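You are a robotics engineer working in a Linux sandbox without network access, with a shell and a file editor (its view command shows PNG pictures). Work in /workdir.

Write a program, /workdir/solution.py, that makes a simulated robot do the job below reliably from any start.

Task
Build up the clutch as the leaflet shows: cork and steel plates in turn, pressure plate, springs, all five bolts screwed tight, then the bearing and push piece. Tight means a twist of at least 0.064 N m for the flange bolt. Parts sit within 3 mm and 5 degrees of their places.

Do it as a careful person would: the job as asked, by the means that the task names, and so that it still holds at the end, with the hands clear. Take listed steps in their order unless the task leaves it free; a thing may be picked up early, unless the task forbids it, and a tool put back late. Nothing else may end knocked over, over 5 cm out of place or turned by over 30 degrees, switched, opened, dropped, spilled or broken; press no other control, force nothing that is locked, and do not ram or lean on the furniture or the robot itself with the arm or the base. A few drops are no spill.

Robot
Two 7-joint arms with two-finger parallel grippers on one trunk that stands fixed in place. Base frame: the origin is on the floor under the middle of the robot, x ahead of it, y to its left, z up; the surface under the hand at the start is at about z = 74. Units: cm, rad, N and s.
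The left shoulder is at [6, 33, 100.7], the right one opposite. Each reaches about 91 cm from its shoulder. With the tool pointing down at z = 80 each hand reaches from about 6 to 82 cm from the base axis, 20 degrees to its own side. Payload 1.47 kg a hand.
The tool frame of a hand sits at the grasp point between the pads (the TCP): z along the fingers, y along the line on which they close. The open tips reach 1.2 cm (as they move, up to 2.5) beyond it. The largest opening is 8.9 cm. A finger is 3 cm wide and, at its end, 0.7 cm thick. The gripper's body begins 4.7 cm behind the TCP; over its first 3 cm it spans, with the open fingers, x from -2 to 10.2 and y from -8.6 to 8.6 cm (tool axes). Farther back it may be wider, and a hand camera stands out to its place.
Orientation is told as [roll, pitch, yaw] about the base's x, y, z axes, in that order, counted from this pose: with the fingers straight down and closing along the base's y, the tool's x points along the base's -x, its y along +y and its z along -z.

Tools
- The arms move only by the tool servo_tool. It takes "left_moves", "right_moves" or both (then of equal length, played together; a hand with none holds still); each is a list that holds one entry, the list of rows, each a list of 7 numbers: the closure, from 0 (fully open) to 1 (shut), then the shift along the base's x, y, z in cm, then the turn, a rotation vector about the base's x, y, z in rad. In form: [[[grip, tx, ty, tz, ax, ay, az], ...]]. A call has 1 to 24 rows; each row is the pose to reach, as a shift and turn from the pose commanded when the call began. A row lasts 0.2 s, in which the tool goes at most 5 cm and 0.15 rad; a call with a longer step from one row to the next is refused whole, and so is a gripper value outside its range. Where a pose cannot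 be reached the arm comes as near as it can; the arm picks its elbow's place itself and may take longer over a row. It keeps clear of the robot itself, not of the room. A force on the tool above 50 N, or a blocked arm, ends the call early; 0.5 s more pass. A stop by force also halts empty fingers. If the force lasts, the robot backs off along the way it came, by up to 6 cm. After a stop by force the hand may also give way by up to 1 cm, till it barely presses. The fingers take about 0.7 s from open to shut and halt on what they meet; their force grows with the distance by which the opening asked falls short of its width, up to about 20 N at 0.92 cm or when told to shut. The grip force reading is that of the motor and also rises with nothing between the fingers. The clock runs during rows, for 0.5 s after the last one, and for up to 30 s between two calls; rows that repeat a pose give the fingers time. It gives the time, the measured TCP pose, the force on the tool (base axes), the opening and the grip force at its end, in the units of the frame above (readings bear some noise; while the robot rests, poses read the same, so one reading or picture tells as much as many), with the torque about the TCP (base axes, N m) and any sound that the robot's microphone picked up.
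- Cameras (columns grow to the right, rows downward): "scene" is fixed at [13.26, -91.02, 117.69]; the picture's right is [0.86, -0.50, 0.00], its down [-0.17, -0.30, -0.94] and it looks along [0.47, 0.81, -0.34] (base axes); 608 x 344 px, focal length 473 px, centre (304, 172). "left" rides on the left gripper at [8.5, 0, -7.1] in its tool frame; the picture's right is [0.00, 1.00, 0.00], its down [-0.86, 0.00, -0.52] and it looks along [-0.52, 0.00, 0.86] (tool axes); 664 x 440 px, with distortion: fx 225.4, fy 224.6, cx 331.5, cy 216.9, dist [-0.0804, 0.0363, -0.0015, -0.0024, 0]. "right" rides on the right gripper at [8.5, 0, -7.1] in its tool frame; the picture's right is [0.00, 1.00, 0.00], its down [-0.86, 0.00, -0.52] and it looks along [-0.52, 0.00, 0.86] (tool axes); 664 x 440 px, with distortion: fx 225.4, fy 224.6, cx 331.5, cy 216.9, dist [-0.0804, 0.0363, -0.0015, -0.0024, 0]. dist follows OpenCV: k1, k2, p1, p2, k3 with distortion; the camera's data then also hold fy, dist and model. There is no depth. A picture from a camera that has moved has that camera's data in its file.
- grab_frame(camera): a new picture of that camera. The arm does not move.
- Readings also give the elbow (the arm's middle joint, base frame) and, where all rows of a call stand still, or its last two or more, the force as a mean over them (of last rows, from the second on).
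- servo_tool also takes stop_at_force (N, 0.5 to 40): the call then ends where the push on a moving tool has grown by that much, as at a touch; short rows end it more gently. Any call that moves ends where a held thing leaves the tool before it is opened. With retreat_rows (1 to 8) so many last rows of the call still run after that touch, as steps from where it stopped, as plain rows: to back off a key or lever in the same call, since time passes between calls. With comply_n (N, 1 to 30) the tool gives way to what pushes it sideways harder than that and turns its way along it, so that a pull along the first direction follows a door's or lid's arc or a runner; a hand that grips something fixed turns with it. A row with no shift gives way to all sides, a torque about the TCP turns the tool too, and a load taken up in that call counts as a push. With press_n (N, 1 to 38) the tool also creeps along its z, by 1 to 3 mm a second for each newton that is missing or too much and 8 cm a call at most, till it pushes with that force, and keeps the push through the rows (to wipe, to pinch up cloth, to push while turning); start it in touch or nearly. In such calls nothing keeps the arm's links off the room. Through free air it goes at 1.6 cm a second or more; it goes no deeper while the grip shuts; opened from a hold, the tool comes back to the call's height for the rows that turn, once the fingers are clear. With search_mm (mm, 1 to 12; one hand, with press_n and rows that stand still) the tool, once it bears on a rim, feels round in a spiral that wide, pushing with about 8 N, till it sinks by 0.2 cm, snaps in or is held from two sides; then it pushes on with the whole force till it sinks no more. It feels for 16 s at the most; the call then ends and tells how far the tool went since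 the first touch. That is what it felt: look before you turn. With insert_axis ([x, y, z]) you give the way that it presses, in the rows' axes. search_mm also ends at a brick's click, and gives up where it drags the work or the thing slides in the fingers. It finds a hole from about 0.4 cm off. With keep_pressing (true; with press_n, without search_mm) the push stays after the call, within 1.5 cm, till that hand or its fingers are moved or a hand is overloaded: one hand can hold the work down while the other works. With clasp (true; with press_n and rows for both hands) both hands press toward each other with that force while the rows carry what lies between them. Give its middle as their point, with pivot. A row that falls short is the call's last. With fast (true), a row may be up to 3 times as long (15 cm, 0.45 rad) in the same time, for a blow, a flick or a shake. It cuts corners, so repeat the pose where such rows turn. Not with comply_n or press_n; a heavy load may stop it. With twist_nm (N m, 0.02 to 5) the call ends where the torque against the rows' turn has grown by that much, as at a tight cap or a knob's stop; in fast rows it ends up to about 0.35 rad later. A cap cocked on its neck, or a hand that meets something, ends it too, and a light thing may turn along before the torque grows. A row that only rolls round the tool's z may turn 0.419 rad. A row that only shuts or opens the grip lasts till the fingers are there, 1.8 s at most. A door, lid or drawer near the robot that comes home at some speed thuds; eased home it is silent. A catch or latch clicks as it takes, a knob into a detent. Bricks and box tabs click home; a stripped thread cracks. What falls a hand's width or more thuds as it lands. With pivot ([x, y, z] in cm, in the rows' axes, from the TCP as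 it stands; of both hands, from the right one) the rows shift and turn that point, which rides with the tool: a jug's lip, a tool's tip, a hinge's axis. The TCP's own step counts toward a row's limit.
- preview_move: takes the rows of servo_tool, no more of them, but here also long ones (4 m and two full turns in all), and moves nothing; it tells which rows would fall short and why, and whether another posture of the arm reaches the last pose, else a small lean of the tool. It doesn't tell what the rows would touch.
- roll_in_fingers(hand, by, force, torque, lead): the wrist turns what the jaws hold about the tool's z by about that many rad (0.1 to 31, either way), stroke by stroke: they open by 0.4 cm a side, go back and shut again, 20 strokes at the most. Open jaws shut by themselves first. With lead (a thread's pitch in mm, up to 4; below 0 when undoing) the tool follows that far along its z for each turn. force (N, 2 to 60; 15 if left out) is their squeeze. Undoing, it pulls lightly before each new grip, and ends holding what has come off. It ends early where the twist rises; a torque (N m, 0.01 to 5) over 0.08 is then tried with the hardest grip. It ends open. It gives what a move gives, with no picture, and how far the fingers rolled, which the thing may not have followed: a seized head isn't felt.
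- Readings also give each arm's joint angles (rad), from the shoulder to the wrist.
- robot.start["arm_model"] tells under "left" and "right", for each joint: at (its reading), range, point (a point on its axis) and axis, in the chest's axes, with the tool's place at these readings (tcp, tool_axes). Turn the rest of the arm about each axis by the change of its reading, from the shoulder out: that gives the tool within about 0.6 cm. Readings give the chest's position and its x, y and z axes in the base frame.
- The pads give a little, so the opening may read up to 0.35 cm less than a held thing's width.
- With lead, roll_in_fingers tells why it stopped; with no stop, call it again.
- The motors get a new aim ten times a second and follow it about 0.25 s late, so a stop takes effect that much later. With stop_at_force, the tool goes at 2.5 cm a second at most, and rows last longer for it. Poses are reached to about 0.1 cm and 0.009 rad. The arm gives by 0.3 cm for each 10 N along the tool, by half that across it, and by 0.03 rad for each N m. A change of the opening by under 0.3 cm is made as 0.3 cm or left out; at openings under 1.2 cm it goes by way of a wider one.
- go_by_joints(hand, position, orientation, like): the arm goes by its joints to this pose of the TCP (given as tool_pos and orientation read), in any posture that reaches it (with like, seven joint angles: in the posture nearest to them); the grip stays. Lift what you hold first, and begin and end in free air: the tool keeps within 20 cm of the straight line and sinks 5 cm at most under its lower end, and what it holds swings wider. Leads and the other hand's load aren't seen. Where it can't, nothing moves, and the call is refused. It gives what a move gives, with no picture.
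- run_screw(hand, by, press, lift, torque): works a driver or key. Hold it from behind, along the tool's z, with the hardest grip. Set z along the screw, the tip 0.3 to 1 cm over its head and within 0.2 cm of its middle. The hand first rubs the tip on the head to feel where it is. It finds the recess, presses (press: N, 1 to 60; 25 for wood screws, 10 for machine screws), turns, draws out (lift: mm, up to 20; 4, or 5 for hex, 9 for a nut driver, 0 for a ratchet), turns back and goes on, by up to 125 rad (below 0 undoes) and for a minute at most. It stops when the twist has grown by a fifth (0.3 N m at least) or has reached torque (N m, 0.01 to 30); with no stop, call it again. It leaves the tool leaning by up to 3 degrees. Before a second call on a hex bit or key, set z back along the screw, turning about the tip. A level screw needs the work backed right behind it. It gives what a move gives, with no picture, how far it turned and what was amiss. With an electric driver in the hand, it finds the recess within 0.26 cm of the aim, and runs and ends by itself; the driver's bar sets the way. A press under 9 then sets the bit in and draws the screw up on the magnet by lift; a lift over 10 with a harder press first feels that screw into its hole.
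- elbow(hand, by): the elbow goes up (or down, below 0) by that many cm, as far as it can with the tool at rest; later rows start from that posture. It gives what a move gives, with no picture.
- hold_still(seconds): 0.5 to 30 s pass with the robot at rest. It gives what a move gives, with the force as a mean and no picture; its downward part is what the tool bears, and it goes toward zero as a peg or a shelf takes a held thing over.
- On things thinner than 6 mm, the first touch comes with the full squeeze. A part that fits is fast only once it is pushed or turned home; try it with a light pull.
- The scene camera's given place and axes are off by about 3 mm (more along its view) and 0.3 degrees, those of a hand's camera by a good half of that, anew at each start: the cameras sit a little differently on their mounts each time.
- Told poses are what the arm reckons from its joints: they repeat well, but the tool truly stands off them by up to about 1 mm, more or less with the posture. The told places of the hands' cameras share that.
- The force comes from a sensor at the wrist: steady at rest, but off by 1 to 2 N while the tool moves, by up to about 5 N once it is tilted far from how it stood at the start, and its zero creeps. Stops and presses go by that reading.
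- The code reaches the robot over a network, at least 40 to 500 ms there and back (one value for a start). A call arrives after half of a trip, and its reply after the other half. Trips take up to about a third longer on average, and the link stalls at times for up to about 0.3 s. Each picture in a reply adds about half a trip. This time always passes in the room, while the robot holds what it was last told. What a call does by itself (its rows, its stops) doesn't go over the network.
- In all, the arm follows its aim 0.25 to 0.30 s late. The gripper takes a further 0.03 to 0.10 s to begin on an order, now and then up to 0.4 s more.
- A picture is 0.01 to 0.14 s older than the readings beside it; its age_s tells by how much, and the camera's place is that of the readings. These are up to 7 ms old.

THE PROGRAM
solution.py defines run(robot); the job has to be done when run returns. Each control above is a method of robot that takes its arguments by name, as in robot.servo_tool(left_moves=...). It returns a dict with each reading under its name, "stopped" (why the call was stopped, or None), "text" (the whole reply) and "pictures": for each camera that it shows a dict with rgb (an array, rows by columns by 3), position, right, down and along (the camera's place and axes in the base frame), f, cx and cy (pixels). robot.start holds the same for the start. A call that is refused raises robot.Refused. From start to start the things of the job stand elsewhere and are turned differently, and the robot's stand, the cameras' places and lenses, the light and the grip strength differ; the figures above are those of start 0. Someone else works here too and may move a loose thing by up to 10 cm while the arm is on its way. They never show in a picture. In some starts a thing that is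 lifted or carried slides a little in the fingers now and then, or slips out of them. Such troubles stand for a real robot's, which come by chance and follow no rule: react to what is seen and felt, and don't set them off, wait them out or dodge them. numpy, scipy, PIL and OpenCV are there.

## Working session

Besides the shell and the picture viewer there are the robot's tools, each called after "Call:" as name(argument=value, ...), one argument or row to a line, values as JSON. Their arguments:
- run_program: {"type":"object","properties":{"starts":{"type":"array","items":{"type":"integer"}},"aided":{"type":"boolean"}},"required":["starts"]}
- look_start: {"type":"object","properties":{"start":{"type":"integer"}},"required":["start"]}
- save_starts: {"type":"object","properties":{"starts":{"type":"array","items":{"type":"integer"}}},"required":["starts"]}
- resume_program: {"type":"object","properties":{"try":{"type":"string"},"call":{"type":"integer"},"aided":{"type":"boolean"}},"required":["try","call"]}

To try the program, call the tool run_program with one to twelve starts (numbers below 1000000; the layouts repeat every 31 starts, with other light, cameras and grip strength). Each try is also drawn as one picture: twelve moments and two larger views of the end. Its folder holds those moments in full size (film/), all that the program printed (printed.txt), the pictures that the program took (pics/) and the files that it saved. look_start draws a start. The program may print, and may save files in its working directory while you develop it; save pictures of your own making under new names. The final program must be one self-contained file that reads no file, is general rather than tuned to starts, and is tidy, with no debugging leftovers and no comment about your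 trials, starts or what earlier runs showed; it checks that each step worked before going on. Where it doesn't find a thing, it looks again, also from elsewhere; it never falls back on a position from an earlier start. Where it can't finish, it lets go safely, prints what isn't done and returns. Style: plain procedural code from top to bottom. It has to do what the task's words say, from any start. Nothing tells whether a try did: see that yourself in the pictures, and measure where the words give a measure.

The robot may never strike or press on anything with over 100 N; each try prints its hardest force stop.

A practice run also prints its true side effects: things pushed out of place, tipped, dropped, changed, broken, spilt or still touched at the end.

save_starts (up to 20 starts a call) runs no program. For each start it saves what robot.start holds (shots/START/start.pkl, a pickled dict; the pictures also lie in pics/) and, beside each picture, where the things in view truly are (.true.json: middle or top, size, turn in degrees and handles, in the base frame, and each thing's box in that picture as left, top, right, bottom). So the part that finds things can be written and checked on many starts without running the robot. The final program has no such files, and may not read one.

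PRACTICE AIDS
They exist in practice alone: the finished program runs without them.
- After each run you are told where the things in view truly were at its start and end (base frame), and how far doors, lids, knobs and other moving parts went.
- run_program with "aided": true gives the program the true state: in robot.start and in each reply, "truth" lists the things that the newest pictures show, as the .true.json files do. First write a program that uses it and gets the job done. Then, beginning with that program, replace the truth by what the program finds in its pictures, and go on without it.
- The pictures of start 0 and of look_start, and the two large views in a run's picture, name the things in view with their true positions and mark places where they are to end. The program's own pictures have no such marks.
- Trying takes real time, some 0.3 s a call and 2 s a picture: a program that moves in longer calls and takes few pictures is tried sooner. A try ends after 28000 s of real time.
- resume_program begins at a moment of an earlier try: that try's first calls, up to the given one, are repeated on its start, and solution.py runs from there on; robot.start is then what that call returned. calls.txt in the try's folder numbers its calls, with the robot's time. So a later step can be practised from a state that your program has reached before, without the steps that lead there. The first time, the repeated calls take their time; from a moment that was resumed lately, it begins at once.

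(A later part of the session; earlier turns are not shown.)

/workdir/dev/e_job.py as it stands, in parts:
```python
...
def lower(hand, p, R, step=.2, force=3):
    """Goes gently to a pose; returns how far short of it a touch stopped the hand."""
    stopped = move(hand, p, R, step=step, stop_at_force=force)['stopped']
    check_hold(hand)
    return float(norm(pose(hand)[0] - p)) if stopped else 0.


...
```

```bash
cd /workdir
for r in runs/018_start*; do echo "== $r"; grep -E -B3 "slipped out|held thing left" $r/log.txt | grep -vE "feel|^--" | cut -c1-170 | head -14; done; cat dev/t25.py dev/t22.py dev/dv.py dev/mkresume.py dev/x_resume.py
```

```text
== runs/018_start0
455  hover spring [41.69, 0.84, 75.6] tilt 0 yaw 0 fit 0.91 pic 67 TRUTH [0.01, -0.04, 0.0] yaw 127 tilt 0
455  grip right fit seat lean 0.00 cost 0.0 open 2.8 [41.69, 0.84, 78.83]
464  shut short 0.0 gap 1.45 of 1.5 [0.01, 0.02, -0.02] [0.0, 0.2, 0.8]
470    stopped: stopped in row 7 (right hand): the held thing left the tool; the commanded pose is now the measured 
470 SETBACK the spring slipped out
2357   expected spring [40.99, -0.07, 89.96] tilt 44 yaw 82 fit 1.00 pic 138 TRUTH [0.01, 0.07, -0.06] yaw -60 tilt 134
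2357   measured spring [40.98, 0.02, 89.85] tilt 40 yaw 82 fit 0.90 pic 138 TRUTH [0.02, -0.02, 0.05] yaw -60 tilt 134
2368  pass short 0.0 [0.02, 0.01, 0.03] gap 1.45 [-0.1, 0.4, 1.6]
2380    stopped: stopped in row 18 (right hand): the held thing left the tool; the commanded pose is now the measured
2380 SETBACK the spring slipped out
== runs/018_start1
== runs/018_start10
== runs/018_start11
== runs/018_start12
== runs/018_start2
== runs/018_start3
== runs/018_start4
787  hover spring [80.07, 28.47, 75.6] tilt 0 yaw 0 fit 0.90 pic 103 TRUTH [0.03, 0.03, 0.0] yaw -20 tilt 0
787  grip left fit seat lean 0.10 cost 0.2 open 2.8 [79.82, 28.47, 78.82]
794  shut short 0.0 gap 1.43 of 1.5 [-0.04, 0.02, 0.01] [0.3, 0.6, 0.0]
801    stopped: stopped in row 14 (left hand): the held thing left the tool; the commanded pose is now the measured 
801 SETBACK the spring slipped out
1781   measured bolt [59.32, 0.07, 85.17] tilt 0 yaw -140 fit 1.00 pic 222 
1781   posts [0, 1, 2] [0.41, -0.51, 0.0]
1781  seat right [59.79, -0.5, 86.15] entry 86.6 lean 0.00 q7 -0.2
1786    stopped: stopped in row 1 (right hand): the held thing left the tool; the commanded pose is now the measured 
1786 SETBACK the bolt slipped out
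== runs/018_start6
== runs/018_start7
1392  hover bolt [48.98, 9.07, 74.97] tilt 106 yaw 0 fit 0.72 pic 112 
1392  grip right rough rest lean 0.00 cost 3.1 open 3.2 [48.9, 9.88, 77.37]
1400  shut short 0.0 gap 1.51 of 1.9 [0.07, 0.09, 0.26] [-0.4, -0.9, 3.7]
1402    stopped: stopped in row 3 (right hand): the held thing left the tool; the commanded pose is now the measured 
1402 SETBACK the bolt slipped out
== runs/018_start8
== runs/018_start9
61  shut short 0.0 gap 2.0 of 1.8 [-0.03, 0.06, -0.0] [-0.1, 0.0, 0.1]
63   expected cork [72.93, 8.51, 78.92] tilt 0 yaw 9 fit 1.00 pic 13 TRUTH [0.07, 0.09, 0.18] yaw -35 tilt 0
63   measured cork [72.86, 8.51, 78.91] tilt 0 yaw 9 fit 0.68 pic 13 TRUTH [0.14, 0.09, 0.19] yaw -35 tilt 0
65    stopped: stopped in row 2 (left hand): the held thing left the tool; the commanded pose is now the measured o
68 SETBACK the cork slipped out
import re,glob,sys,numpy as np,collections
R=collections.defaultdict(list)
for f in sorted(glob.glob(f'/workdir/runs/{sys.argv[1]}_start*/log.txt')):
    for l in open(f):
        m=re.search(r'expected (\w+).*?\[(.*?)\] tilt (\d+) yaw (\S+) .*pic (\d+) TRUTH \[(.*?)\] yaw (\S+) tilt (\d+)',l)
        if not m: continue
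        k=m[1]; e=np.array(eval(m[6])); t,tt=int(m[3]),int(m[8]); dt=min(abs(t-tt),abs(180-t-tt))
        if k in('cork','steel','plate') and np.linalg.norm(e)<.6: continue
        R[k].append([*e,dt])
        if np.linalg.norm(e)>.27 or dt>4: print(f.split('/')[-2][4:],l.split()[0],k,'pic',m[5],e,dt,'pass' if t>30 else '')
for k,v in R.items(): print(k,len(v),np.round(np.median(abs(np.array(v)),0),2))
import re,glob,sys,numpy as np,collections
prof=collections.defaultdict(list); N=collections.defaultdict(list)
for f in sorted(glob.glob(f'/workdir/runs/{sys.argv[1]}_start*/log.txt')):
    if sys.argv[1]=='018' and f.split('start')[1].split('/')[0] in '0 3 4'.split(): continue
    seq=[]; kind=None
    for l in open(f):
        m=re.search(r'expected (\w+)',l)
        if m: kind=m[1]
        if ' seat ' in l and 'entry' in l: seq=[]; lean=re.search(r'lean (\S+)',l)[1]
        m=re.search(r'feel \[(\S+), (\S+)\] depth (\S+)',l)
        if m: seq.append([float(x) for x in m.groups()])
        if seq and ('done' in l or 'SETBACK' in l):
            s=np.array(seq); ok='done' in l
            N[kind].append('%d%s'%(len(s),'' if ok else '!'))
            if ok:
                for r in s[:-1]: prof[kind].append((np.hypot(*(r[:2]-s[-1,:2])),r[2]))
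                prof[kind+' ok'].append((np.hypot(*s[-1,:2]),s[-1,2]))
            else: print(f.split('/')[-2],l.split()[0],kind,lean,s[:,2].tolist())
            seq=[]
for k,v in N.items(): print(k,' '.join(v))
for k,v in prof.items():
    v=np.array(v); print(k,[(round(a,2),len(w),np.round(np.percentile(w,[10,50,90]),2).tolist()) for a in np.arange(0,.5,.08) for w in [v[(v[:,0]>=a)&(v[:,0]<a+.08),1]] if len(w)])
from d1 import *
import time,os
for f in ('a_motion','b_views','c_find','d_plan'):
    try: exec(open(f'/workdir/dev/{f}.py').read())
    except FileNotFoundError: pass
np.set_printoptions(precision=2,suppress=True,linewidth=200)
def log(*a): print(*[np.round(x,2) if isinstance(x,(float,np.ndarray)) else x for x in a])
def setup(s,names=None):
    run=glob.glob(f'/workdir/runs/01[45]_start{s}')[0]
    st=load(s); world.start=st; world.arms=st['arm_model']; world.chest=np.array(st['chest position']); world.readings=dict(st)
    world.correction={h:np.zeros(6) for h in SIDE}; world.offset={h:np.zeros(3) for h in SIDE}; world.mat_colour={h:[-.32,-.12,80] for h in SIDE}
    V=[]
    for m in dataset(run.split('/')[-1]):
        if names and not any(m['name'].startswith(n) for n in names): continue
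        v=make_view(m['hand'],m['pic'],m['pose'],m['gap']); v.name=m['name']; V.append(v)
    return V,pickle.load(open(run+'/truth.pkl','rb'))['truth']
def colours(v):
    c={'mat':(0,70,0),'grey':(255,255,255),'blue':(0,80,255),'wood':(170,120,20),'red':(255,0,0)}
    return (sum(v.share[k][...,None]/255.*np.array(c[k]) for k in c)*(.4+.6*v.free[...,None])).astype(np.uint8)
def crop(v,img,c,half=2.6,size=160):
    uv=project(v,np.array(c,float)); r=half*225/norm(np.array(c)-v.origin)*1.15
    M=np.array([[size/2/r,0,size/2-uv[0]*size/2/r],[0,size/2/r,size/2-uv[1]*size/2/r]])
    return cv2.warpAffine(img,M,(size,size),flags=cv2.INTER_CUBIC)
NAMES={'cork friction plate':'cork','steel clutch plate':'steel','pressure plate':'plate','clutch spring':'spring','flange bolt':'bolt','release bearing':'bearing','push piece':'push piece'}
STARTS=(5,9,10,12,13,15,18,19,20,22,27,30)
def prepared(s,names=('survey','cal')):
    world.fitted=[]
    global log
    V,T=setup(s,names); _l=log; log=lambda *a:None
    world.basket=find_basket([v for v in V if v.name=='survey'])
    for h in SIDE: calibrate(h,[v for v in V if v.name=='cal' and v.hand==h])
    for v in V: aim(v,world.correction[v.hand])
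    log=_l
    for t in T: t['kind']=NAMES.get(t['name'])
    return V,T
def quiet():
    global log
    log=lambda *a:None
import zlib
def replay(run,step=0):
    """World state of a run at a step, and a function giving the view of picture n."""
    folder=glob.glob(f'/workdir/runs/{run}')[0]
    vars(world).update(pickle.loads(zlib.decompress(open(f'{folder}/state_{step}.pkl','rb').read())))
    meta=pickle.load(open(folder+'/meta.pkl','rb')); world.metas=meta
    fs=sorted([f for f in glob.glob(folder+'/pics/*.png') if not f.split('/')[-1].startswith('000')],key=lambda f:int(f.split('/')[-1].split('_')[0]))[-len(meta):]
    def view(n):
        m=meta[n-1]; pic=dict(m['pic'],rgb=cv2.imread(fs[n-1])[...,::-1].copy())
        v=make_view(m['hand'],pic,m['pose'],m['gap']); v.meta=m; v.n=n
        v.truth=[dict(t,kind=NAMES.get(t['name'])) for t in m['truth'] or []]
        return v
    return view
"""usage: mkresume.py RUN STEP [LAST]  -> builds solution.py that resumes there; prints the call number"""
import sys,pickle,base64,zlib,os,re,glob
from util import load
run,step=sys.argv[1],int(sys.argv[2]); last=int(sys.argv[3]) if len(sys.argv)>3 else 99
folder=glob.glob(f'/workdir/runs/{run}*')[0]
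f=f'{folder}/state_{step}.pkl'
if os.path.exists(f):
    raw=open(f,'rb').read(); st=pickle.loads(zlib.decompress(raw)); t=st['at']
    calls=[l.split() for l in open(folder+'/calls.txt') if re.match(r'\d+ ',l)]
    print('call',[c[:4] for c in calls if abs(float(c[1])-t)<.45], t)
else:
    s=load(int(folder.split('start')[-1])); raw=zlib.compress(pickle.dumps(dict(arms=s['arm_model'],fresh=True)))
open('x_resume.py','w').write(f'''
import base64, zlib
STATE=pickle.loads(zlib.decompress(base64.b64decode({base64.b64encode(raw)!r})))
_run,_fit,_bearings=run,fit,get_bearings
STEP=[-1]
def get_bearings():
    if STATE.get('fresh'): return _bearings()
    vars(world).update(STATE); return True
def fit(kind,seat):
    STEP[0]+=1
    if STEP[0]<{step} or STEP[0]>{last}:
        if STATE.get('fresh') and kind not in RINGS and STEP[0]<{step}: world.fitted.append(thing(kind, level(seat) + UP * (82.75 if kind == 'bolt' else SEATED[kind]), yaw=world.basket.yaw))
        return True
    return _fit(kind,seat)
def run(robot):
    robot.start.setdefault('arm_model',STATE['arms'])
    if STATE.get('fresh'): robot.start['pictures']={{h:robot.grab_frame(camera=h)['pictures'][h] for h in SIDE}}
    _run(robot)
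''')
os.system('./build.sh x_resume.py')

import base64, zlib
STATE=pickle.loads(zlib.decompress(base64.b64decode(b'eJzt3QmcJVdd9/+ZbJCIAo8oiwsBF4ICRi4ooNhNB+yYzZAAL0FimCR96UmGJMwimzziEiD+2+cR6ZDcy2RhsjBZnEzCZDFbTxb14W+3CwgKyMMmQgwkKoLsPF1VXem6VbdO1a065/zOOfX5vV5vDZnbdev8zrm3vl1VU3nbQRdcfuiGuN66eMTCAZu2L85O/94DvagWDtq09XXbFqN/f9CWuf72xfQVpyweMTv12eEFMz960FGzS59ZfPD5z/rx/55d+vtP/dIZr/rR62anN3zz6X/1pqtuml2657zeDY/Yvnl26usfuvivfureT83uP2TTb3/yugc/M7dw8NZNZ792LtpUtLX9jzznxe96+jv/ZHZ67R/m4n+74dmv+N7dP/Sp1S2+6SP/cvkfPG2u/LVL1/zNg4/+5Q98fnb60JfcsfHys39O9dpvvmPzl57xL3Or//bjb/u1/ltOLXnt6l6ee87ms7enezn9hKRTs9PTb0v+YcNazdX44/0/csRX7/nfr3767PSLPxD3d3b6ed859/J/POyFyR8f2Fv7ty8+fG0zv3TJrS994LwnJxv/lVcOVms4O/3CvdHPvH52+kUnxv9Q649n7p7d87g3f2Z1m09Z+4fnPRj9vz2rgzxo0xs3b0vHmO7y+j8s/XtmEFOf+dMXrE7u+2en/u2u7//yEQtfGB3j1CceuvjGZ/7AK2aXPvSqB09/8h8dOrv0wDE/8fz9DzyY/PFHnrv7N970wo/NTn35o897+yuP+erqEjnrxL3/+ZYPJPPy4I+9deno311efd0gGc3Uu6/+mSNf/uxNaz+d/tsHn/yUZ77h5/9kdupnfuGzD/zoUc9Mfnrtf8wuPWntH6bSPZ9bOGTbls1nzMWjPD+puYUDt59+7mJJd37igfN+/NaXfmlu4dDt55yz5dRNb5x7uENpPx5+94ffOdnLn8m9++zUk8b+cbqXD/d3bsfqp2Lza+fjD9r8IfGrv/Ke3tE/+8U7ZpdWnvauX/m9lzx6dulff+7g9z/yy6vrfMN7t/zia5ZOmV269+LfOuZ5z/7t1Rc/8KvPufCWF83uP+i0kx/75Ec9d27+kW5/vuYfm/9k7Vd/skr++AfSPz5qZ/wZm53+5T96YfTRSv748GihP+4ts/tnXhb/0+qHZMfqq4742tpn40vLq7Uyu//Z6ew//y9+PPrk1frjX31css39P/tX0Z8ePTt9ZPJvVof3pNIP1VT2Q7X04BPnfvbD925aXeFRa5914+jwlj6wa+cbhme9dHbpr3/uS6/4yN9eOzv10DOufPMbtzw1+eNPn3b8h/7j6m/PTj3whG+fePQP//vs1D2rfzZ/6EeSBXf/T/3qYVcdd+Ts1Kf/8y03fvcvXje79A+vf9SNF9z/2eSnP/O5k//7bz72+NUP9Dv/5twXfOt3Z5dekF2ux6yt0uLXwdz8T2Q+TfM/lXTjh+LGrnYj+v9fvXd26j+SD+3c/NMKn58XpJ+AY7Lv+IL852f0G0axQztWP0Cnz89t27648MNn73jduW961qmnn7N17lmv27Fl++ZNW7duetPiwqNO3Tp3+jlnb9u+dcfp2xffvbhwcPzKxYVHnH1G8pJ3Lx674bzFozaetviOxZMWjzh247EHnrc4/9KFg8/Y/qZz56IfOaD/vMXz35n86YELG3958YQTTjjme6sV/59jN2xfPO38o57wlsftmf3Mm/9wKf3/LzzsHy8/95mvnF5c/eOFR5y+5ZxtO7bOZY6us1NfnH738Lz7Dku/BWanPn/b377ruB/Zs2PhoPm5LWfEXwtnnDA/d8KOhcNWB7Y6kO2bzzk7+dfzJ86fHO33/MvTvT5k9X+ccv5RRx7+zcce9MNH3Tf1huc/5e9/a/rOqV0XXffak37+M1PX/vCOY7539MlLr735K9875BVvm3ro9pf/w833z09F+zc/V769Az7ysa++74l3L/3Giz/x1ce/686lX/zwC37hq3/wd0tzx8y96Feef9rSX2562Vv2bn/R0g2f++dnfPsRc/H2Vnf4dZu2r87GlnN2bE12eHUy509Y/V4+fdOWTVtXuzr/qtW+Pme9r/O/VezqUQfd/V9771p8++or5t88/9ajDnr31CfvzPzPE39oYSb+n3Pz0WJJ/uV7nn1X9kd+5qNL2R85+Jw/W/uRHQuHnNPvb5tLvn7HNODApAFP2PB3B+381j+8b+kHbzjl9R865aqldCXGjRszEbmfm1r7uansz62++Wu3nrPj7DMWCz9//JEbjz/xgLcvzr/1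/JkN3z4s+oEZAAAAAAAAAAAAAAAAAAAAF/V6F4rvAwAAgE/6/YvE9wEAAMAnw8FAfB8AAAB8srI8tPp+XC8EAAD+22n1/bheCAAAfNfrXWz1nBDXCwEAgO/6/UusnhOyfb0QAABAt+HgUsvnhOxeLwQAANBtZfkyq+eEouuF0mMGAABoZ9eMzXNC0fVC+TEDAAA01+tdbvWcUHS9UHrMAAAAbfT7V1g9JxRdL5QeMwAAQBvDwZXWzgklz0nYJT5mAACANlaWr7J2Tih6TkJ0vVB6zAAAAO3snonOCdl4hmb0nIToeqH8mAEAAJrr9a6OzwnZeIZm9JyE6Hqh9JgBAADa6Pevic8J2XmG5s74eqH0mAEAANoYDq6NzwnZeIZm8pyE3eJjBgAAaGNl+bq1c0Lmn6EZPSchul4oPWYAAIB29sxE54RsPEMzek5CdL1QfswAAADN9XrXx+eEbDxDM3pOQnS9UHrMAAAAbfT7e+NzQnaeobkrvl4oPWYAAIA2hoMb4nNCNp6hmTw7c4/4mAEAANpYWb5x7ZyQ2WdoRtuOnpMQXS+UHjMAAEA7+2aic0Kmn6EZbTt6TkJ0vVB+zAAAAM31ejfF54RMP0Mz2nb0nIToeqH0mAEAANro92+OzwmZfoZmsu3d8fVC6TEDAAC0MRzcEp8TMv8MzZ1rz87cJz5mAACANlaWb107J2T2GZrRtqPnJETXC6XHDAAA0M5tM9E5IdPP0Iy2HT0nIbpeKD9mAACA5nq92+NzQqafoRltO3pOQnS9UHrMAAAAbfT7d8TnhEw/QzPZ9p74eqH0mAEAANoYDu6Mzwmlz9A091671p6deZv4mAEAANpYWb5r7ZzQnrX/voqZ90mez7k3vl4oPWYAAIB29s9E54TSZ2iaep/k+Zw3xNcL5ccMAADQXK93d3xOKH2Gpqn3SZ7PeWN8vVB6zAAAAG30+/fE54TWn6Fp5n2Sbe+LrxdKjxkAAKCN4eDe+JxQ+gxNc++1e+3ZmfvFxwwAANDOfWvnhPat/fdVzLxP8nzOm+PrhfJjBgAAaOO+meicUPoMTVPvkzyf85b4eqH8mAEAANq4Lz4nlD5D09T7JM/nvDW+Xig/ZgAAgDbui88JrT9D08z7JNu+bSY53yU9ZgAAgDbui88Jpc/QNPc+e9aenUl+AgAAvrtvzW1r/30VM++TPJ/zjhnyEwAA8F+Sn9JnaJp6n+T5nHfOkJ8AAID/kvyUPkPT1Pskz+e8a4b8BAAA/Jfkp/VnaJp5n2Tb+2fITwAAwH9JfrLx31VJnp1JfgIAAL5L7x+X3g8AAABfkJ0AAAAAAAAAAAAAAAAAAAAAAAAAAAAAAAAAAAAAAAAAAAAAAAAAAAAAAAAAAAAAAAAAAAAAAAAAAAAAAAAAAAAAAAAAAAAAAAAAAAAAAAAAAAAAAAAAAAAAAAAAoOtWlt8Dg8p6LT3vgI96vQvF9wFAN0nnCdjNbEBI+v2LxPcBQDdJH9tBlgKaGg4G4vsAoJukj+cgPwFNrSwPxfcBQDdJH89BfgKa2+nAPgDopgvQKdLrDdCn17tYfB8AdJX08RzkJ6CZfv8S8X0A0FXSx3OQn1CFa76joucWRIaDS8X3BUBXSR/PQX5CGen75VzMalFuip5bEFlZvkx8jgB0lfTxHOQnlJHOMy7lp/TPo9wUPbcgeXbBLvE5AtBV0sdzkJ9QRjrPuJKf0j9PrtkNZqLnFkR6vcvF56jJPEnvLwAdpI/nID+hjHSecSk/pdftkmc+7Yz1+1d4PUfS+w6gDenjOchP4POpXp9pdkqu2e2Mn1sQGQ6uFJ8jU5kRgOukvy/hwvEJrpJeL26szzQ7JdfsLo6fWxBZWb5KdH5Mn3cD4DLp70u4cHyCq6TXi/z6zN7zlFyzuyR+bkHy7ILdovNDdgK6TPr7EtLHJ7hMer3Irs/8PU/JNbtLZ6LnFkR6vavF54j8BHSV9PclJI9PTQwHFyCHz6f+9Tnunqfkml30zKddsX7/GoO9r4f8BHSV9PclpI5PTUlnFRfx+dS7PrPZKXvPU3LNblf83ILIcHCtwd7XQ34Cukr6+xISx6c2pLOKi/h86l2j2eyUvecpuWZ3efzcgsjK8nUGe18P+QnoKunvStg+NrUlnVVcxOdT7xrNZqfsPU/JNbsrZqLnFiTPLthjsPf1kJ+ArpL+roTtY1Nb0lnFRXw+9a7RbHbK3vOUXLO7ciZ6bkGk17veYO/rIz8BXST9XQnbx6a2pLOKi/h86rZz7D1PyTW76JlPu2P9/l6Dva+P/AR0kfT3JOxqv2aks4qL+Hzqlc1O2Xuekmt2u+PnFkSGgxsM9r4+8hPQPW2v3ftG+rggr/2akc4qLjL3GZVeL3LG3fOUXLO7On5uQWRl+UaDvbfz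PSq97wCakc4zsEvHmpHOKi4y9xmVzzFSxt3zlFyzu2Ymem5B8uyCfUa/H218j0rvO4BmpI/nsEvHmpHOKi4y9xmVzzGS8vc8Jdfsrp2JnlsQ6fVuMv4dafp7VHrfATQjfTyHXTrWjHRWcZG5z6h8hpGUv+cpuWYXPfNpT6zfv9lg7+18j0rvOwC9pI/zMEPH2pDOKi4y91mUzzCSknW7fs9Tcs1uT/zcgshwcIvx70LT35fS+w4AtnX1+1A6q7jIXL/lM4x0for6kGan5Jrd9fFzCyIry7eKfx5U3wXkJwBASjqruMhcv+UzjHR+SjNGet0uyk3RcwuSZxfcJv55SJGfAAAq0lnFRaZ6LX291xXFvtwY6/VuF/88tJ0r6f0GANghnVVcZKrX0rklFDY+Fy7vGwBAnnRWcZGpXkvnjpCY/ly4ul8AADdIZxUXmeq1dOYIjcnPhYv7BABwh3RWcZH0nKhUHa+lMw35SX6NAADMk84qLpKeE9elOSH7/33LUKZyqPTcAADskM4qLpKek66Syk7jtkd2AgCoSGcVF0nPCcyrk33IRQCAMtJZxUXScwIAANwmnVVcJD0nAADAbdJZxUXScwIAANwmnVVcJD0nAOzo9S6MSe8HAP9IZxUXSc8JALPS3NTvXxST3h8A/pHOKi6SnhMA5mRz03AwiEnvEwD/SGcVF0nPCQAz0uyU5qaV5WFMer8A+Ec6q7hIek4A6JfNTuu5aeca+f0D4BfprOIi6TkBoFc+O6W5qde7OCa9fwD8I51VXCQ9JwD0GZed0tzU718Sk95HAP6Rzioukp4TAHqUZac0Nw0Hl8ak9xOAf6Sziouk5wRAe6rslOamleXLYtL7CsA/0lnFRdJzAqA9VXZaz0271sjvLwC/SGcVF0nPCYB2onNPquyU5qZe7/KY9P4C8I90VnGR9JwAaCc696TKTmlu6veviEnvLwD/SGcVF0nPCYDm0nNPquyU5qbh4MqY9D4D8I90VnGR9JwAaC4996TKTmluWlm+Kia9zw< truncated 14636 characters >7w9sUzzz1gw4bzZzYsHSCys848FFHnxgwMqs3QulTONF3nxgwMqs3QulTONF3nxgwMqs3QulTuNF3jxgwMqtXQOlTuNF3jxgwMqtXQOlTudF3jtkwMqsXIulTudF3fpkyMqdXQOlTudN3wlgRH1qVyqOu6tmRkSO2G1p1yqOu6NmRmSG1G1qFyqOuaNmRmRK1G1qFyqO2atmNoRG1G1qFyqOuatmNoRG1G1qFyqOt6tmNoQK1G1qFyqO16NmNqQG1G1qFyqOvGtiI+sg6VQ203tRHxgXWpXGq7jo0YG0+rkXWnXGq7hm2YG06bgXWoXGq7hm2YG06bgXWoXOp7+00YHE2bgXWoXGp7+00YHE2bgXWoXOp76y2YHEyLcXWpXGp82w0YHUuLcXWpXGp8y583O5Tmw+pUudT5dj9ueCSNR9Wtcqr1bX7Y9EAaD6pb5VTzm/+o+WE0HVPHyqnuN/1BG4NoNqLOlVNT0OBnrO3/pDvW0XJqIiZ6teU9r79jnS6nZmKSF9ve8fp71ulyaiYmeK31/a69Z90up6ai/kvt73bdPet4OTUXdV8psNM196zz5dRslL5u5Eck9jhfJqfE65Kfj43lO5P/AyeWUlL2ZsivEp2T/NQUXuDCXo4vganyoqTnZSPrKaiSnpeNrKegSnpeNrKegirpedno6XpiQY0v6WnZyHoKqqSnZSPrKaiSnpaNrKegSnpaNrKegirpadnIegqqpKdlI+spqJKelo2+ricW1NiSnpWNrKegSnpWNrKegirpWdnIegqqpGdlo3LVOLSXhRKZLudLelY2qheNMztZLKkZc7ukZ2XjwxNT+qdWd6Z+iU6bsyU9K1E5syMTlfDEOVrSs5KUI7sxUUnPnJslPSv+lvTMuVnSs+JvSc+cmyU9Kx6X9NQ5WdKT4nFJT52TJT0pHpf01DlZ0pPicUlPnZMlPSkel/TUOVnSk+JxSU+dkyU9KR6X9NQ5WdKT4nFJT52TJT0pHpf01DlZ0pPic0nPnYslPSc+l/TcuVjSc+J1SU+egyU9JV6X9OQ5WNJT4ndJz557JT0jnpf09DlX0hPie0nPn2slPR/el/QEOlbS0xFASU+hUyU9GV7Xw8/Zp9ISnQ+/K9e/2q00NnOaNtyqdDS2m6WrgebmTdsi0bxf1LjS30Dd02ZivWjZMWpMZRqoq4uaZ83MitGxZ1SxTDRT76TpXCd1q3ULOlsmOqp30jQtkYmqzei7XUbaqnXOdKyPSavpwDtfZhqrdcrar47Jq9mwKVOt1bndtmujSTUaNGWstzo3225lNKsmY6ZqTpWRLeveSb3VZMiUwe5q3GarhdGwGo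yYMtlejVtssy6a1uQDpsy2V98W26yLptVgwJ0vs/3Vt70266JpTT7ezpfp/mrbXpt10bQajLfjZbzB2rbWYlk0rsmH2/Gy0GBdG2uzLppWg+F2uqw0WNO2Wi2MhtVkuF0uOw3Ws6mWS6NRNRpuh8tSg7VsqfXiaFDNhtvdstZhDZvRsT4sjbazZbHDrTeia41YGW1Hy3aH2/y8/tVierTdK586rH+1uDxaP8unDutfLS6P1tPyqMMGlovDo/W0POqwgeXi8Gh9LX86bGK9uDtaX8ufDptYL+6O1tvypsNGFoyzo/W3fGmwoSXj6nD9LU8abGrNODpcj8uP/ppbNW6O1+fyob8m142L4/W81rrnbnvtrCCHBhxMudldm+vIjREHU0421+5KcmLIwZSLvbW9llwYczjlXmdZT36XW32VWE0ujDuwcqSlMqvJkcFTmktqNbGegiy55cR6CrAElxPrKbySXE6sp+BKdDmxnkIr2eXEegqshJcT6ymskl5OrKegSno1sZ7CKunVxHoKqqQX0wbWU1AlvZg2sJ5CKum1FJV0Dyh9Jb2WopLuAaWtpJdSXNJNoLSV9FKKS7oJlK6SXklJSXeB0lXSKykp6S5Qmkp6Ia2VdBsoTSW9kNZKug2UppJeSGsl3QZKU0kvpLWSbgOlp6TXUVrSfaD0lPQ6Sku6D5Sekl5HaUn3gdJT0usoLek+UHpKeh2lJd0HSk9Jr6O0pPtA6SnpdZSWdB8oPSW9jtKS7gOlp6TXUVrSfaD0lPQ6Sku6D5Sekl5HaUn3gdJT0usoLek+UHpKeh2lJd0HSk9Jr6O0pPtA6SnpdZSWdB8oTSW9kNZKug2UppJeSGsl3QZKU0kvpLWSbgOlq6RXUlLSXaB0lfRKSkq6C5Sukl5JSUl3gdJW0kspLukmUPpKei1FJd0DSl9Jr6WopHtAaSzpxbSB9RRWSa8m1lNYJb2aWE+BlfRyYj0FVqwnSmuxniitxXqitBbridJarCdKa7GeKL3FeqK0FuuJ0lusJ0pvsZ4oncV6onQW64nSWawnSmexniidxXqidBbridJZrCdKZ7GeKJ3FeqJ0FuuJ0lmsJ0pnsZ4oncV6onQW64nSWawnSmexniidxXqidBbridJZrCdKZ7GeKJ3FeqJ0FuuJ0lmsJ0pnsZ4oncV6onQW64nSWawnSmexniidxXqidBbridJZrCdKZ7GeKJ3FeqJ0FuuJ0lmsJ0pnsZ4oncV6onQW64laryazs0H6Py/FenKzGkySzPrJl+G+UE1q8nmyvm7Kykp/qIlq4pmyu2SUZa1JVN2adK4srpbqstopqkZNNl2WlkntEmgYpaq6s2Z4XTQt6fYZqwlH5kwjpBdEy6JZ62W3FyUl3YSWRaeyZbEb/jZJWTRqtKz1w+82lRZ9ypWthvjep5KiTfmy1BH/GzW26FKh7LQkhE6NKZpULCs9CaNVhaJJxbLSkzBaVSiaVCwrPQmjVYWiScWy0pMwWlUomlQsKz0Jo1WFoknFstKTMFpVKJpULCs9CaNVhaJHxbLRk1B6lS96VCwbPQmlV/miR8Wy0ZNQepUvelQsGz0JpVf5okfFstGTUHqVL3pULBs9CaVX+aJHxbLRk1B6lS96VCwbPQmlV/miR8Wy0ZNQepUvelQsGz0JpVf5okfFstGTUHqVL3pULBs9CaVX+aJHxbLRk1B6lS96VCwbPQmlV/miR8Wy0ZNQepUvelQsGz0JpVf5okfFstGTUHqVL3pULBs9CaRVhaJJxbLRkzA6VSy6VCwbPQmjU8WiS8Wy0ZMwOlUsulQsGz0JpFWFoknjykZXQunVaNEjSmexniidxXqidBbridJZrCeKoiiKoiiKoiiKoiiKoiiKoiiKoiiKoiiKoiiKoiiKoiiKoiiKoiiKoiiKoiiKoiiKoiiKoiiKoiiKoiiKoijK97rg59b+YXH74mkLj9o2t2n7qdvntm7dtPnsxfkT508+dsN5i/Mvf8fiSYtHHLvx+CM3Hn/iAW9fnH/r+TMbvn1Y9FMzAAAAAAAAAAAAAAAAAAAALur1LhTfBwAAAJ/0+xeJ7wMAAIBPhoOB+D4AAAD4ZGV5aPX9uF4IAAD8t9Pq+3G9EAAA+K7Xu9jqOSGuFwIAAN/1+5dYPSdk+3ohAACAbsPBpZbPCdm9XggAAKDbyvJlVs8JRdcLpccMAADQzq4Zm+eEouuF8mMGAABorte73Oo5oeh6ofSYAQAA2uj3r7B6Tii6Xig9ZgAAgDaGgyutnRNKnpOwS3zMAAAAbawsX2XtnFD0nIToeqH0mAEAANrZPROdE7LxDM3oOQnR9UL5MQMAADTX610dnxOy8QzN6DkJ0fVC6TEDAAC00e9fE58TsvMMzZ3x9ULpMQMAALQxHFwbnx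Oy8QzN5DkJu8XHDAAA0MbK8nVr54TMP0Mzek5CdL1QeswAAADt7JmJzgnZeIZm9JyE6Hqh/JgBAACa6/Wuj88J2XiGZvSchOh6ofSYAQAA2uj398bnhOw8Q3NXfL1QeswAAABtDAc3xOeEbDxDM3l25h7xMQMAALSxsnzj2jkhs8/QjLYdPSchul4oPWYAAIB29s1E54RMP0Mz2nb0nIToeqH8mAEAAJrr9W6KzwmZfoZmtO3oOQnR9ULpMQMAALTR798cnxMy/QzNZNu74+uF0mMGAABoYzi4JT4nZP4ZmjvXnp25T3zMAAAAbaws37p2TsjsMzSjbUfPSYiuF0qPGQAAoJ3bZqJzQqafoRltO3pOQnS9UH7MAAAAzfV6t8fnhEw/QzPadvSchOh6ofSYAQAA2uj374jPCZl+hmay7T3x9ULpMQMAALQxHNwZnxNKn6Fp7r12rT078zbxMQMAALSxsnzX2jmhPWv/fRUz75M8n3NvfL1QeswAAADt7J+Jzgmlz9A09T7J8zlviK8Xyo8ZAACguV7v7vicUPoMTVPvkzyf88b4eqH0mAEAANro9++JzwmtP0PTzPsk294XXy+UHjMAAEAbw8G98Tmh9Bma5t5r99qzM/eLjxkAAKCd+9bOCe1b+++rmHmf5PmcN8fXC+XHDAAA0MZ9M9E5ofQZmqbeJ3k+5y3x9UL5MQMAALRxX3xOKH2Gpqn3SZ7PeWt8vVB+zAAAAG3cF58TWn+Gppn3SbZ920xyvkt6zAAAAG3cF58TSp+hae599qw9O5P8BAAAfHffmtvW/vsqZt4neT7nHTPkJwAA4L8kP6XP0DT1PsnzOe+cIT8BAAD/JfkpfYamqfdJns951wz5CQAA+C/JT+vP0DTzPsm298+QnwAAgP+S/GTjv6uSPDuT/AQAAHyX3j8uvR8AAAC+IDsBAAAAAAAAAAAAAAAAAAAAAAAAAAAAAAAAAAAAAAAAAAAAAAAAAAAAAAAAAAAAAAAAAAAAAAAAAAAAAAAAAAAAAAAAAAAAAAAAAAAAAAAAAAAAAAAAAAAAAAAAQNetLL8HBpX1WnreAR/1eheK7wOAbpLOE7Cb2YCQ9PsXie8DgG6SPraDLAU0NRwMxPcBQDdJH89BfgKaWlkeiu8DgG6SPp6D/AQ0t9OBfQDQTRegU6TXG6BPr3ex+D4A6Crp4znIT0Az/f4l4vsAoKukj+cgP6EK13xHRc8tiAwHl4rvC4Cukj6eg/yEMtL3y7mY1aLcFD23ILKyfJn4HAHoKunjOchPKCOdZ1zKT+mfR7kpem5B8uyCXeJzBKCrpI/nID+hjHSecSU/pX+eXLMbzETPLYj0epeLz1GTeZLeXwA6SB/PQX5CGek841J+Sq/bJc982hnr96/weo6k9x1AG9LHc5CfwOdTvT7T7JRcs9sZP7cgMhxcKT5HpjIjANdJf1/CheMTXCW9XtxYn2l2Sq7ZXRw/tyCysnyV6PyYPu8GwGXS35dw4fgEV0mvF/n1mb3nKblmd0n83ILk2QW7ReeH7AR0mfT3JaSPT3CZ9HqRXZ/5e56Sa3aXzkTPLYj0eleLzxH5Cegq6e9LSB6fmhgOLkAOn0/963PcPU/JNbvomU+7Yv3+NQZ7Xw/5Cegq6e9LSB2fmpLOKi7i86l3fWazU/aep+Sa3a74uQWR4eBag72vh/wEdJX09yUkjk9tSGcVF/H51LtGs9kpe89Tcs3u8vi5BZGV5esM9r4e8hPQVdLflbB9bGprXH7IHg+ks4wJVePj86l3jWazU/aep+Sa3RUz0XMLkmcX7DHY+3rIT0BXSX9XwvaxqS1VtggxQ9UZH59PvWs0m52y9zwl1+yunImeWxDp9a432Pv6yE9AF0l/V8L2samtOvlCb4Z6bwNm81N+fHw+dds59p6n5Jpd9Myn3bF+f6/B3tdHfgK6SPp7Ena1XzN1skW7/NQkL5nJU3XHx+dTr2x2yt7zlFyz2x0/tyAyHNxgsPf1kZ+A7ml77d430scFee3XjNnzTyayU7scRX6SMe6ep+Sa3dXxcwsiK8s3Guy9ne9R6X0H0Ix0noFdOtZMk/uD2uamDW97X226c1Sd8Zn7jMrnGCnj7nlKrtldMxM9tyB5dsE+o9+PNr5HpfcdQDPSx3PYpWPNVGUMXblpkszULE81y1Dj/tzcZ1Q+x0jK3/OUXLO7diZ6bkGk17vJ+Hek6e9R6X0H0Iz08Rx26Vgzze9rspubTOSoMuY+o/IZRlL+nqfkml30zKc9sX7/ZoO9t/M9Kr3vAPSSPs7DDB1rw1R2UmWfleX6muUo8pOLknW7fs9Tcs1uT/zcgshwcIvx70LT35fS+w4AtnX1+1B3dtKVmybNUjozlLl+y2cY6fwU9SHNTsk1u+vj5x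ZEVpZvFf88qL4LyE8AgJSN7NQ2N9XNUboylLl+y2cY6fyUZoz0ul2Um6LnFiTPLrhN/POQIj8BAFRMZifduakqR+m6lmeq19LXe11R7MuNsV7vdvHPQ9u5kt5vAIAdJrKT6dykylE6MpSpXkvnllDY+Fy4vG8AAHk6s5Pt3GQqQ5nqtXTuCInpz4Wr+wUAcEMI2Ul3hjLVa+nMERqTnwsX9wkA4I6m+cm17FQvQ0nfP95e1fFaOtOQn+TXCADAvJCyk64MJT0nrktzQvb/+5ahTOVQ6bkBANgxaX5yPTtVZyjyk6ukstO47ZGdAAAqoZ170nEOSnpOYF6d7EMuAgCUcfnc04YNVxbYyFDScwIAANxm7dzTcVeOqpmdsj9DfgIAAC6wdu6pQX4q/IylDCU9JwAAwG0i554s5qdshiI/Acjq9S6MSe8HAP9Yu+9Jw/W7tvmp7t/Fk54TAGaluanfvygmvT8A/GP1vvGa2aksPzXJTuQnAFnZ3DQcDGLS+wTAP5J/7244uKJUPkc1zU7q/DQ+Q0nPCQAz0uyU5qaV5WFMer8A+EcqP6myUz5D6TDJOSjpOQGgXzY7reemnWvk9w+AXySemVknO+nOUOQnoLvy2SnNTb3exTHp/QPgH9vnnibJTjozFPkJ6KZx2SnNTf3+JTHpfQTgH/IT+QkIVVl2SnPTcHBpTHo/AfiH/ER+AkKkyk5pblpZviwmva8A/ONDftLx9/Em+Tt40nMCoD1VdlrPTbvWyO8vAL8YzU9jnvWkIzulz4KaJENx/gnojujckyo7pbmp17s8Jr2/APxjLD+VPG+8aX5q+99zIT8B3RGde1JlpzQ39ftXxKT3F4B/jOSniv/eHfkJgCnpuSdVdkpz03BwZUx6nwH4x8jznzTmp+y1O/ITgCrpuSdVdkpz08ryVTHpfQbgH2PPH6/47wU3+nt35CcACtlzT6rstJ6bdq+R33cAfnHxv39XmoEyf/dukvvH+e/fAd2QPfekyk5pbur1ro5J7zcA/0jmp6b0Pbtg/Nil5wTA5PLnnlTZKc1N/f41Mel9B+CfSfOTiQzV9JlO5CcAqfy5J1V2SnPTcHBtTHrfAfinTn4yeQ4q+0ynJs91miQ7kZ+AMI0796TKTmluWlm+Lia9/wD8U56fzJ+DymenSe8Jb3fuifwEhGLcuSdVdlrPTXvWyI8BgF/q5icT56DaPpPAxLkn8hPgn3HnnlTZKc1Nvd71Men9B+AfdX4yex+5zfxU99wT+Qnwz7hzT6rslOamfn9vTHr/AfhnkvxkK0PpyE9Nzz2RnwC/RPc+jTv3pMpOaW4aDm6ISY8BgH+q85P5c1BNnulk6twT+QnwS3Tv07hzT6rslOamleUbY9JjAOCfSfOTi8+D0nnuifwE+CW692ncuSdVdlrPTfvWyI8DgF/q5Sd/MpQ6O5GfgNBE9z6NO/ekyk5pbur1bopJjwGAf5rmJxczlI7sRH4CfLNz7LknVXZKc1O/f3NMfgwAfFM/P7mdoXRlJ/IT4Jfo3qdx555U2SnNTcPBLTHpMQDwz2T5yc0MpTM7kZ8Av0T3Po0796TKTmluWlm+NSY9BgD+mTw/VWcoW1lq3Hu2zU7kJ8Av0b1P4849qbLTem66bY38OAD4pVl+qp+hjPz3hkveR0d2Ij8BfonufRp37kmVndLc1OvdHpMeAwD/NM9Pk2WotjlKtd1x+9FmXNJzAmASu8aee1JlpzQ39ft3xOTHAOizsvyeStL7GIJ2+Wl8hqrKUXXyVJ2fL3vvtmOSnhMA9UX3Po0796TKTmluGg7ujEmPAUjVyT46SI8zBO3zU3mGqpujJqV6Px3jkZ4TAPVF9z6NO/ekyk5pblpZvismPQaEyVYWIj/JGJcfsj12KUfpyk1V45OeEwD1Rfc+jTv3pMpO67lp/xr5ccA90hmH/OQ2VbZolqHUOapupqq7jUn3rc74pOcEwGTGnXtSZac0N/V6d8ek9x9ukc42+jLSBRXke+2zOvmiWYaqn6OaaXZtrs74pOcEwGTGnXtSZac0N/X798Sk9x/ypLNO+yzUhHzffVYnWzTPTyZyVPP9qDs+6TkBMKniuSdVdkpz03Bwb0x+/yHN/yxEfrLN7PmntplK93ty/gkIVf7ckyo7reem+9bI7z9k+Z+FyE+2Nbk/yGd1xic9JwAmlz/3pMpO67mJ/IR0/YSQh8hPNlVlDOm8YzpDjftz6TkB0MTouaf62Yn8hIh0liE/+UY6y7hIek4ANJM991Q/O5GfEJHOMuQn30hnFRdJzwmA5tJzT/WzE/kJEeksQ37yjXRWcZH0nABoLj33VD87kZ+Qks4z5CcAgKT9E2Qn8hNS0nmG/AQAkFU/O5GfkJLOM+QnAIC0utmJ/ISUdJ4hPw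EAXEB+wiSk8wz5CQDgCvIT6pLOM+QnAIBLyE+oQzrPkJ8AAK4hP6GKdJ4hPwEAXER+gop0niE/AQBcRX5CGek8Q4ZyVfa/m4vJSM8dAN3IT8iTzjLmcWybnHT+CIH0HALQjfyELPl80zYPcVzTTzp7hIA+l/dBep+k5x1ACPzOQny/6Sd9/AkFvYX0ZxmAaf5mIb7T9JOen5DQ226T/iwDMM3fLMT3mH7ScxUaettd0p9lAGZJf8fw3eQW6XkNEb3tJunPMgCzpL9j+K5xi/Q6CMnoed3FGV3XyuEL+c8zAHPIQDC1HrpO/vgN8hMAU8g/yJLOHCGRP36D/AQAsEE6c4RE/vgN8hMAwAbpzBES+eM3yE8AABukM0dI5I/fID8BAGyQzhwhkT9+g/wEALBBOnOERP74DfITAMAG6cwREvnjN8hPAAAbpDNHSOSP3yA/ufN9Ir0vAGCSdOYIifzxG+Sn+p93W98l0mMGABOkM0dI5I/fID9N/lm39T0iPX4A0Ek6c4RE/vgN8lP7z7mt7xDpngBAG9KZIyTyx2+Qn/R9zm19h0j3BgCakM4cIZE/foP8pPdzbus7RLo/ADAp6cwREvnjN8hPej/ntr5HpPsDAJOSzhwhkT9+g/yk/7Nu43tEujcAMCnpzBES+eM3yE/6P+82vkuk+wIAk5LOHEAopD/Lpj7zbbdd9z2l+wIAk5A+5gChkP4sN/3cV30P2Pheke4HAExK+pgDhEL6s9zks1/1HWDju0W6DwDQhPQxBwiF9GdZ9/eAje8Y6XEDQFPSx5xQ0ecwSH8+bX8X2PyekR4vALQhfXwKkfScAgAAs6SzRmik5xMAAJgnnTdCIj2XAADADunMEQrpeQQAAPZI545QSM8jAACwRzp3hEJ6HgEAgD3SuSMU0vMIAADskc4doZCeRwAAYI907giF9DwCAAB7Js0I0jnFVdLzCAAA7NGREaSziwuk5xEAANijOyNI5xjyEwAAMM1URpDOM+QnAABgkql8IJ1pyE8AAMAkU7lAOteQnQAAAAAAAAAAAAAAvuv1LhwhvT86xlM2NhXp/QYAAG7L5oZ+/6IRvmWM/D5mx5Afm4r0OAAAgLvyuWI4GIxQZQxXspQq/2XHkB+bivS8AAAAN6V5I5sbVpaHI1QZI5+lJMdQlpGyY8iPTUV6bgAAgHuy2Wk0N+wcocoY+Sxl63xU/nyTKv9lx5Afm5r8HAEAALdks1M2N/R6F49QZYx8lqq6tpc+Ny37DLW6z1Mru0ZXlf+yY8iPTUV6fgAAgHuy2SmbG/r9S0aoM8ZollJd2yuTfSat6nVl1+iq8l92DPmxqUjPDwD4RPo+2K7uO+xKcst6dsrmhuHg0hGqjJHPUqpre3XuQVe9ruwaXVX+y44hPzYV6TkCMNkzRyCr6ndll7n096HgtuTv569np2xuWFm+bIQqY+SzlOraXp170FWvK7tGV5X/smPIj01Feo6Arsof1+CHqt+VXVZ2zUT6swD3RGslm51Gc8OuEaqMkc9Sqmt7de5BV/99uPHX6KryX3YM+bGpyc8T0DX5zDTJM0cgq+p3ZZeVXTMhQyEvWivZ7JTNDb3e5SNUGSOfpVTX9urcg656Xdk1uqr8lx1Dfmwq0nMEdE2anfLHNfih6ndll5VdMyFDoWjnSHbK5oZ+/4oR6owxmqVU1/bq3IOuel3ZNbqq/JcdQ35sKvJzBHRHNjvlj2vwQ9Xvyi4ru2ZChsI42eyUzQ3DwZUjVBkjn6VU1/bq3IOuel3ZNbqq/JcdQ35sKtLzA3RJNjvlj2vwQ9Xvyi4ru2aSzVDSnxG4IcnS69kpmxtWlq8aocoY+SylurZX5x501evKrtFV5b/sGPJjU5GeI6BLstkpf1yDH6p+V3ZZ2TWTbIaS/ozAHdnsNJobdo9QZYx8llJd26tzD7r678ONv0ZXlf+yY8iPTU1+joCuyGan/HENfqj6XdllZddMshlK+jMCd2SzUzY39HpXj1BljHyWUl3bq3MPuup1ZdfoqvJfdgz5salIzw/QLfWepwJ3Vf2u7LKyaybZDCX/GYELout32eyUzQ39/jUj1BljNEupru3VuQdd9bqya3RV+S87hvzYVKTnCOiSbHbKH9fgh6rflV1Wds1kNEPJf04gL7oXLpudsrlhOLh2hCpj5LOU6tpenXvQVa8ru0ZXlf+yY8iPTUV6joAuyWan/HENfqj6XdllZddMshlK+jMCNyT3wq1np2xuWFm+boQqY+SzlOraXp170FWvK7tGV5X/smPIj01Feo6ArkjOh9d7ngrcVfW7ssvKrplkM5T05wRuiO6Fy2an0dywZ4QqY+SzlOraXp170NV/H278Nbqq/JcdQ35savLzBHRBcj683vNU4K6q35VdVnbNJJ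uhpD8ncMXOkeyUzQ293vUjVBkjn6VU1/bq3IOuel3ZNbqq/JcdQ35sKvJzBHRDcj683vNU4K6q35VdVnbNJJuhpD8ncEN0L1w2O2VzQ7+/d4Q6Y4xmKdW1vTr3oKteV3aNrir/ZceQH5uK9BwBXZGcD6/3PBW4q+p3ZZeVXTMZzVDynxXIi+6Fy2anbG4YDm4YocoY+SylurZX5x501evKrtFV5b/sGPJjU5GeI6A7do5kp/xxDX6o+l3ZZWXXTLIZSv5zAhck98KtZ6dsblhZvnGEKmPks5Tq2l6de9BVryu7RleV/7JjyI9NRXqOgK5IzofXe54K3FX1u7LLyq6ZZDOU9OcEbojuhctmp9HcsG+EKmPks5Tq2l6de9DVfx9u/DW6qvyXHUN+bGry8wR0QXI+vN7zVOCuqt+VXVZ2zSSboaQ/J3DFrpHslM0Nvd5NI1QZI5+lVNf26tyDrnpd2TW6qvyXHUN+bCrycwR0Q3I+vN7zVOCuqt+VXVZ2zSSboaQ/J3BDdC9cNjtlc0O/f/MIdcbYN5PNUqpre3XuQVe9ruwaXVX+y44hPzYV6TkCuiI5H17veSpwV9Xvyi4ru2YymqHkPyuQF90Ll81O2dwwHNwyQpUx8llKdW2vzj3oqteVXaOryn/ZMeTHpiI9R0B37BrJTvnjGvxQ9buyy8qumWQzlPznBC5I7oVbz07Z3LCyfOsIVcbIZynVtb0696CrXld2ja4q/2XHkB+bivQcAV2RnA+v9zwVuKvqd2WXlV0zyWYo6c8J3BDdC5fNTqO54bYRqoyRz1Kqa3t17kFX/3249e3lzzep8l92DPmxqcnPE9AFyfnwes9Tgbuqfld2Wdk1k2yGkv6cwBW7R7JTNjf0erePUGWMfJZSXdurcw+66nVl1+iq8l92DPmxqcjPEdANyfnwes9Tgbuqfld2Wdk1k2yGkv6cwA3RvXDZ7JTNDf3+HSPUGWM0S6mu7dW5B131urJrdFX5LzuG/NhUpOcI6IrkfHi956nAXVW/K7us7JrJaIZaBGaie+Gy2SmbG4aDO0eoMkY+S6mu7dW5B131urJrdFX5LzuG/NhUpOcI6I7dI9kpf1yDH6p+V3ZZ2TWTbIaS/5zABcm9cOvZKZsbVpbvGqHKGPkspbq2V+cedNXryq7RVeW/7BjyY1ORniOgK5Lz4fWepwJ3Vf2u7LKyaybZDCX9OYEbonvhstlpNDfsH6HKGPkspbq2V+cedPXfhxt/ja4q/2XHkB+bmvw8AV2QnA+v9zwVuKvqd2WXlV0zyWYo6c8JXLFnJDtlc0Ovd/cIVcbIZynVtb0696CrXld2ja4q/2XHkB+bivwcAd2QnA+v9zwVuKvqd2WXlV0zyWYo6c8J3BDdC5fNTtnc0O/fM0KdMUazlOraXp170FWvK7tGV5X/smPIj01Feo6ArkjOh9d7ngrcVfW7ssvKrpmMZij5zwrk9HoXxv8/uhcum52yuWE4uHeEKmPks5Tq2l6de9BVryu7RleV/7JjyI9NRXqugO7YM5Kd8sc1+KHqd2WXlV0zyWYo+c8JXJDcC7eenUZzw30jVBkjn6VU1/bq3IOuel3ZNbqq/JcdQ35savLzBHRBcj683vNU4K6q35VdVnbNJJuhpD8ncEN0L1w2O02WK8Znq3Hnoya9B1399+HGX6Oryn/Nyc8T0AXJ+fB6z1OBu6p+V3ZZ2TWTbIaS/pzAFftaZ6dxWUp1ba/OPeiq15Vdo9ObmchPgG3J+fB6z1OBu6p+V3ZZ2TWTbIaS/pzADdG9cCZyh+raXp170FWvK7tGZyY7kZ8AW5Lz4fWepwJ3Vf2u7LKyayajGUr+swJ5yb1wpnKHOkup7kFXvc5OZiI/AfbtG8lO+eMa/FD1u7LLyq6ZjGaoCwvkPzuwLbkXzkYGKWYp1T3o6r8PZ29/yU+APcn58HrPU4G7qn5XdlnZNZPRDHVRwbhMhbAl98LZziPV2Up6X8hPgH3R+fBsdsof1+CHqt+VXZbf92yOWs9Qg4JxmQphS+6Fk84nrpM/rgBdkJwPr/c8FcCGbI5az1DDgnGZCmFL7oWTX6Nukz+uAF0QnQ/PZif5zz6QGM1QOwvGZSqELboXTnpduk/+uAJ0w21kJzhrPUNdXDAuUyFs0b1w0mvSfdLHFLQlfZ8h6rqd7ASnJRnqkoJxmQphS+7VlF+TbpM//qMd6fsMURfnw+G+4eDSgnGZCmFLnm0hvx7dJn/8RzvS9xmiLs6Hw30ry5cVjMtUCFtyL5z8enSb/PEf7UjfZ4i6OB8OH+wqGJepELboXjj5teg6+eM/2pK/1xB1cD4c7uv1Li8Yl6kQNu7VrEP62I+2pO8zRF2cD4f7+v0rCsZlKoRNeh36Qf74j3ak7zNEXZwPh/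uGgysLxmUqhE16HfpB/viPdqTvM0RdnA+H+1aWryoYl6kQNul16Af54z/akb7PEPXIf9aBOnYXjMtUCJv8OvSB/PEfbcnfa4g6pD/rQLVe7+qCcZkKoZNfi+6TPvajLen7DMH9mAhHv39NwbhMhbBJr0M/yB//0Y70fYbgfkyEYzi4tmBcpkLYpNehH+SP/2hH+j5DcD8mwrGyfF3BuEyFsEmvQz/IH//RjvR9huB+TIRkT8G4TIWwya9DH8gf/9GW9H2G4H5MhKLXu75gXKZC6OTXovukj/1oS/o+Q3A/JsLR7+8tGJepEDbpdegH+eM/2pG+zxDcj4lwDAc3FIzLVAib9Dr0g/zxH+1I32cI7sdEOFaWbywYl6kQNul16Af54z/akb7PENyPiZDsKxiXqRA2+XXoA/njP9qSvs8Q3I+JUPR6NxWMy1QInfxadN8iPCd9nyG4HxPh6PdvLhiXqRA26XXoB/njP9qRvs8Q3I+JcAwHtxSMy1QIm/Q69IP88R/tSN9nCO7HRDhWlm8tGJepEDbpdegH+eM/2pG+zxDcj4mQ3FYwLlMhbPLr0Afyx3+0tQ9ekP6sA9V6vdsLxmUqhE5+LbrP1DEdtkjfZwjux0Q4+v07CsZlKoRNeh36Qf74j3ak7zME92MiHMPBnQXjMhXCJr0O/SB//Ec70vcZgvsxEY6V5bsKxmUqhE16HfpB/viPdqTvMwT3YyIk+wvGZSqETX4d+kD++I+2pO8zBPdjIhS93t0F4zIVQie/Ft0nfexHW9L3GYL7MRGOfv+egnGZCmGTXod+kD/+ox3p+wzB/ZgIx3Bwb8G4TIWwSa9DP8gf/9GO9H2G4H5MhG1cpkLYpNecH+SP/2hH+j5DcD8mAHTNBYdsSGpx++JpO571/wD+IeIC')))
_run,_fit,_bearings=run,fit,get_bearings
STEP=[-1]
def get_bearings():
    if STATE.get('fresh'): return _bearings()
    vars(world).update(STATE); return True
def fit(kind,seat):
    STEP[0]+=1
    if STEP[0]<12 or STEP[0]>13:
        if STATE.get('fresh') and kind not in RINGS and STEP[0]<12: world.fitted.append(thing(kind, level(seat) + UP * (82.75 if kind == 'bolt' else SEATED[kind]), yaw=world.basket.yaw))
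        return True
    return _fit(kind,seat)
def run(robot):
    robot.start.setdefault('arm_model',STATE['arms'])
    if STATE.get('fresh'): robot.start['pictures']={h:robot.grab_frame(camera=h)['pictures'][h] for h in SIDE}
    _run(robot)grep: runs/018_start1/log.txt: No such file or directory
grep: runs/018_start11/log.txt: No such file or directory
grep: runs/018_start12/log.txt: No such file or directory
```

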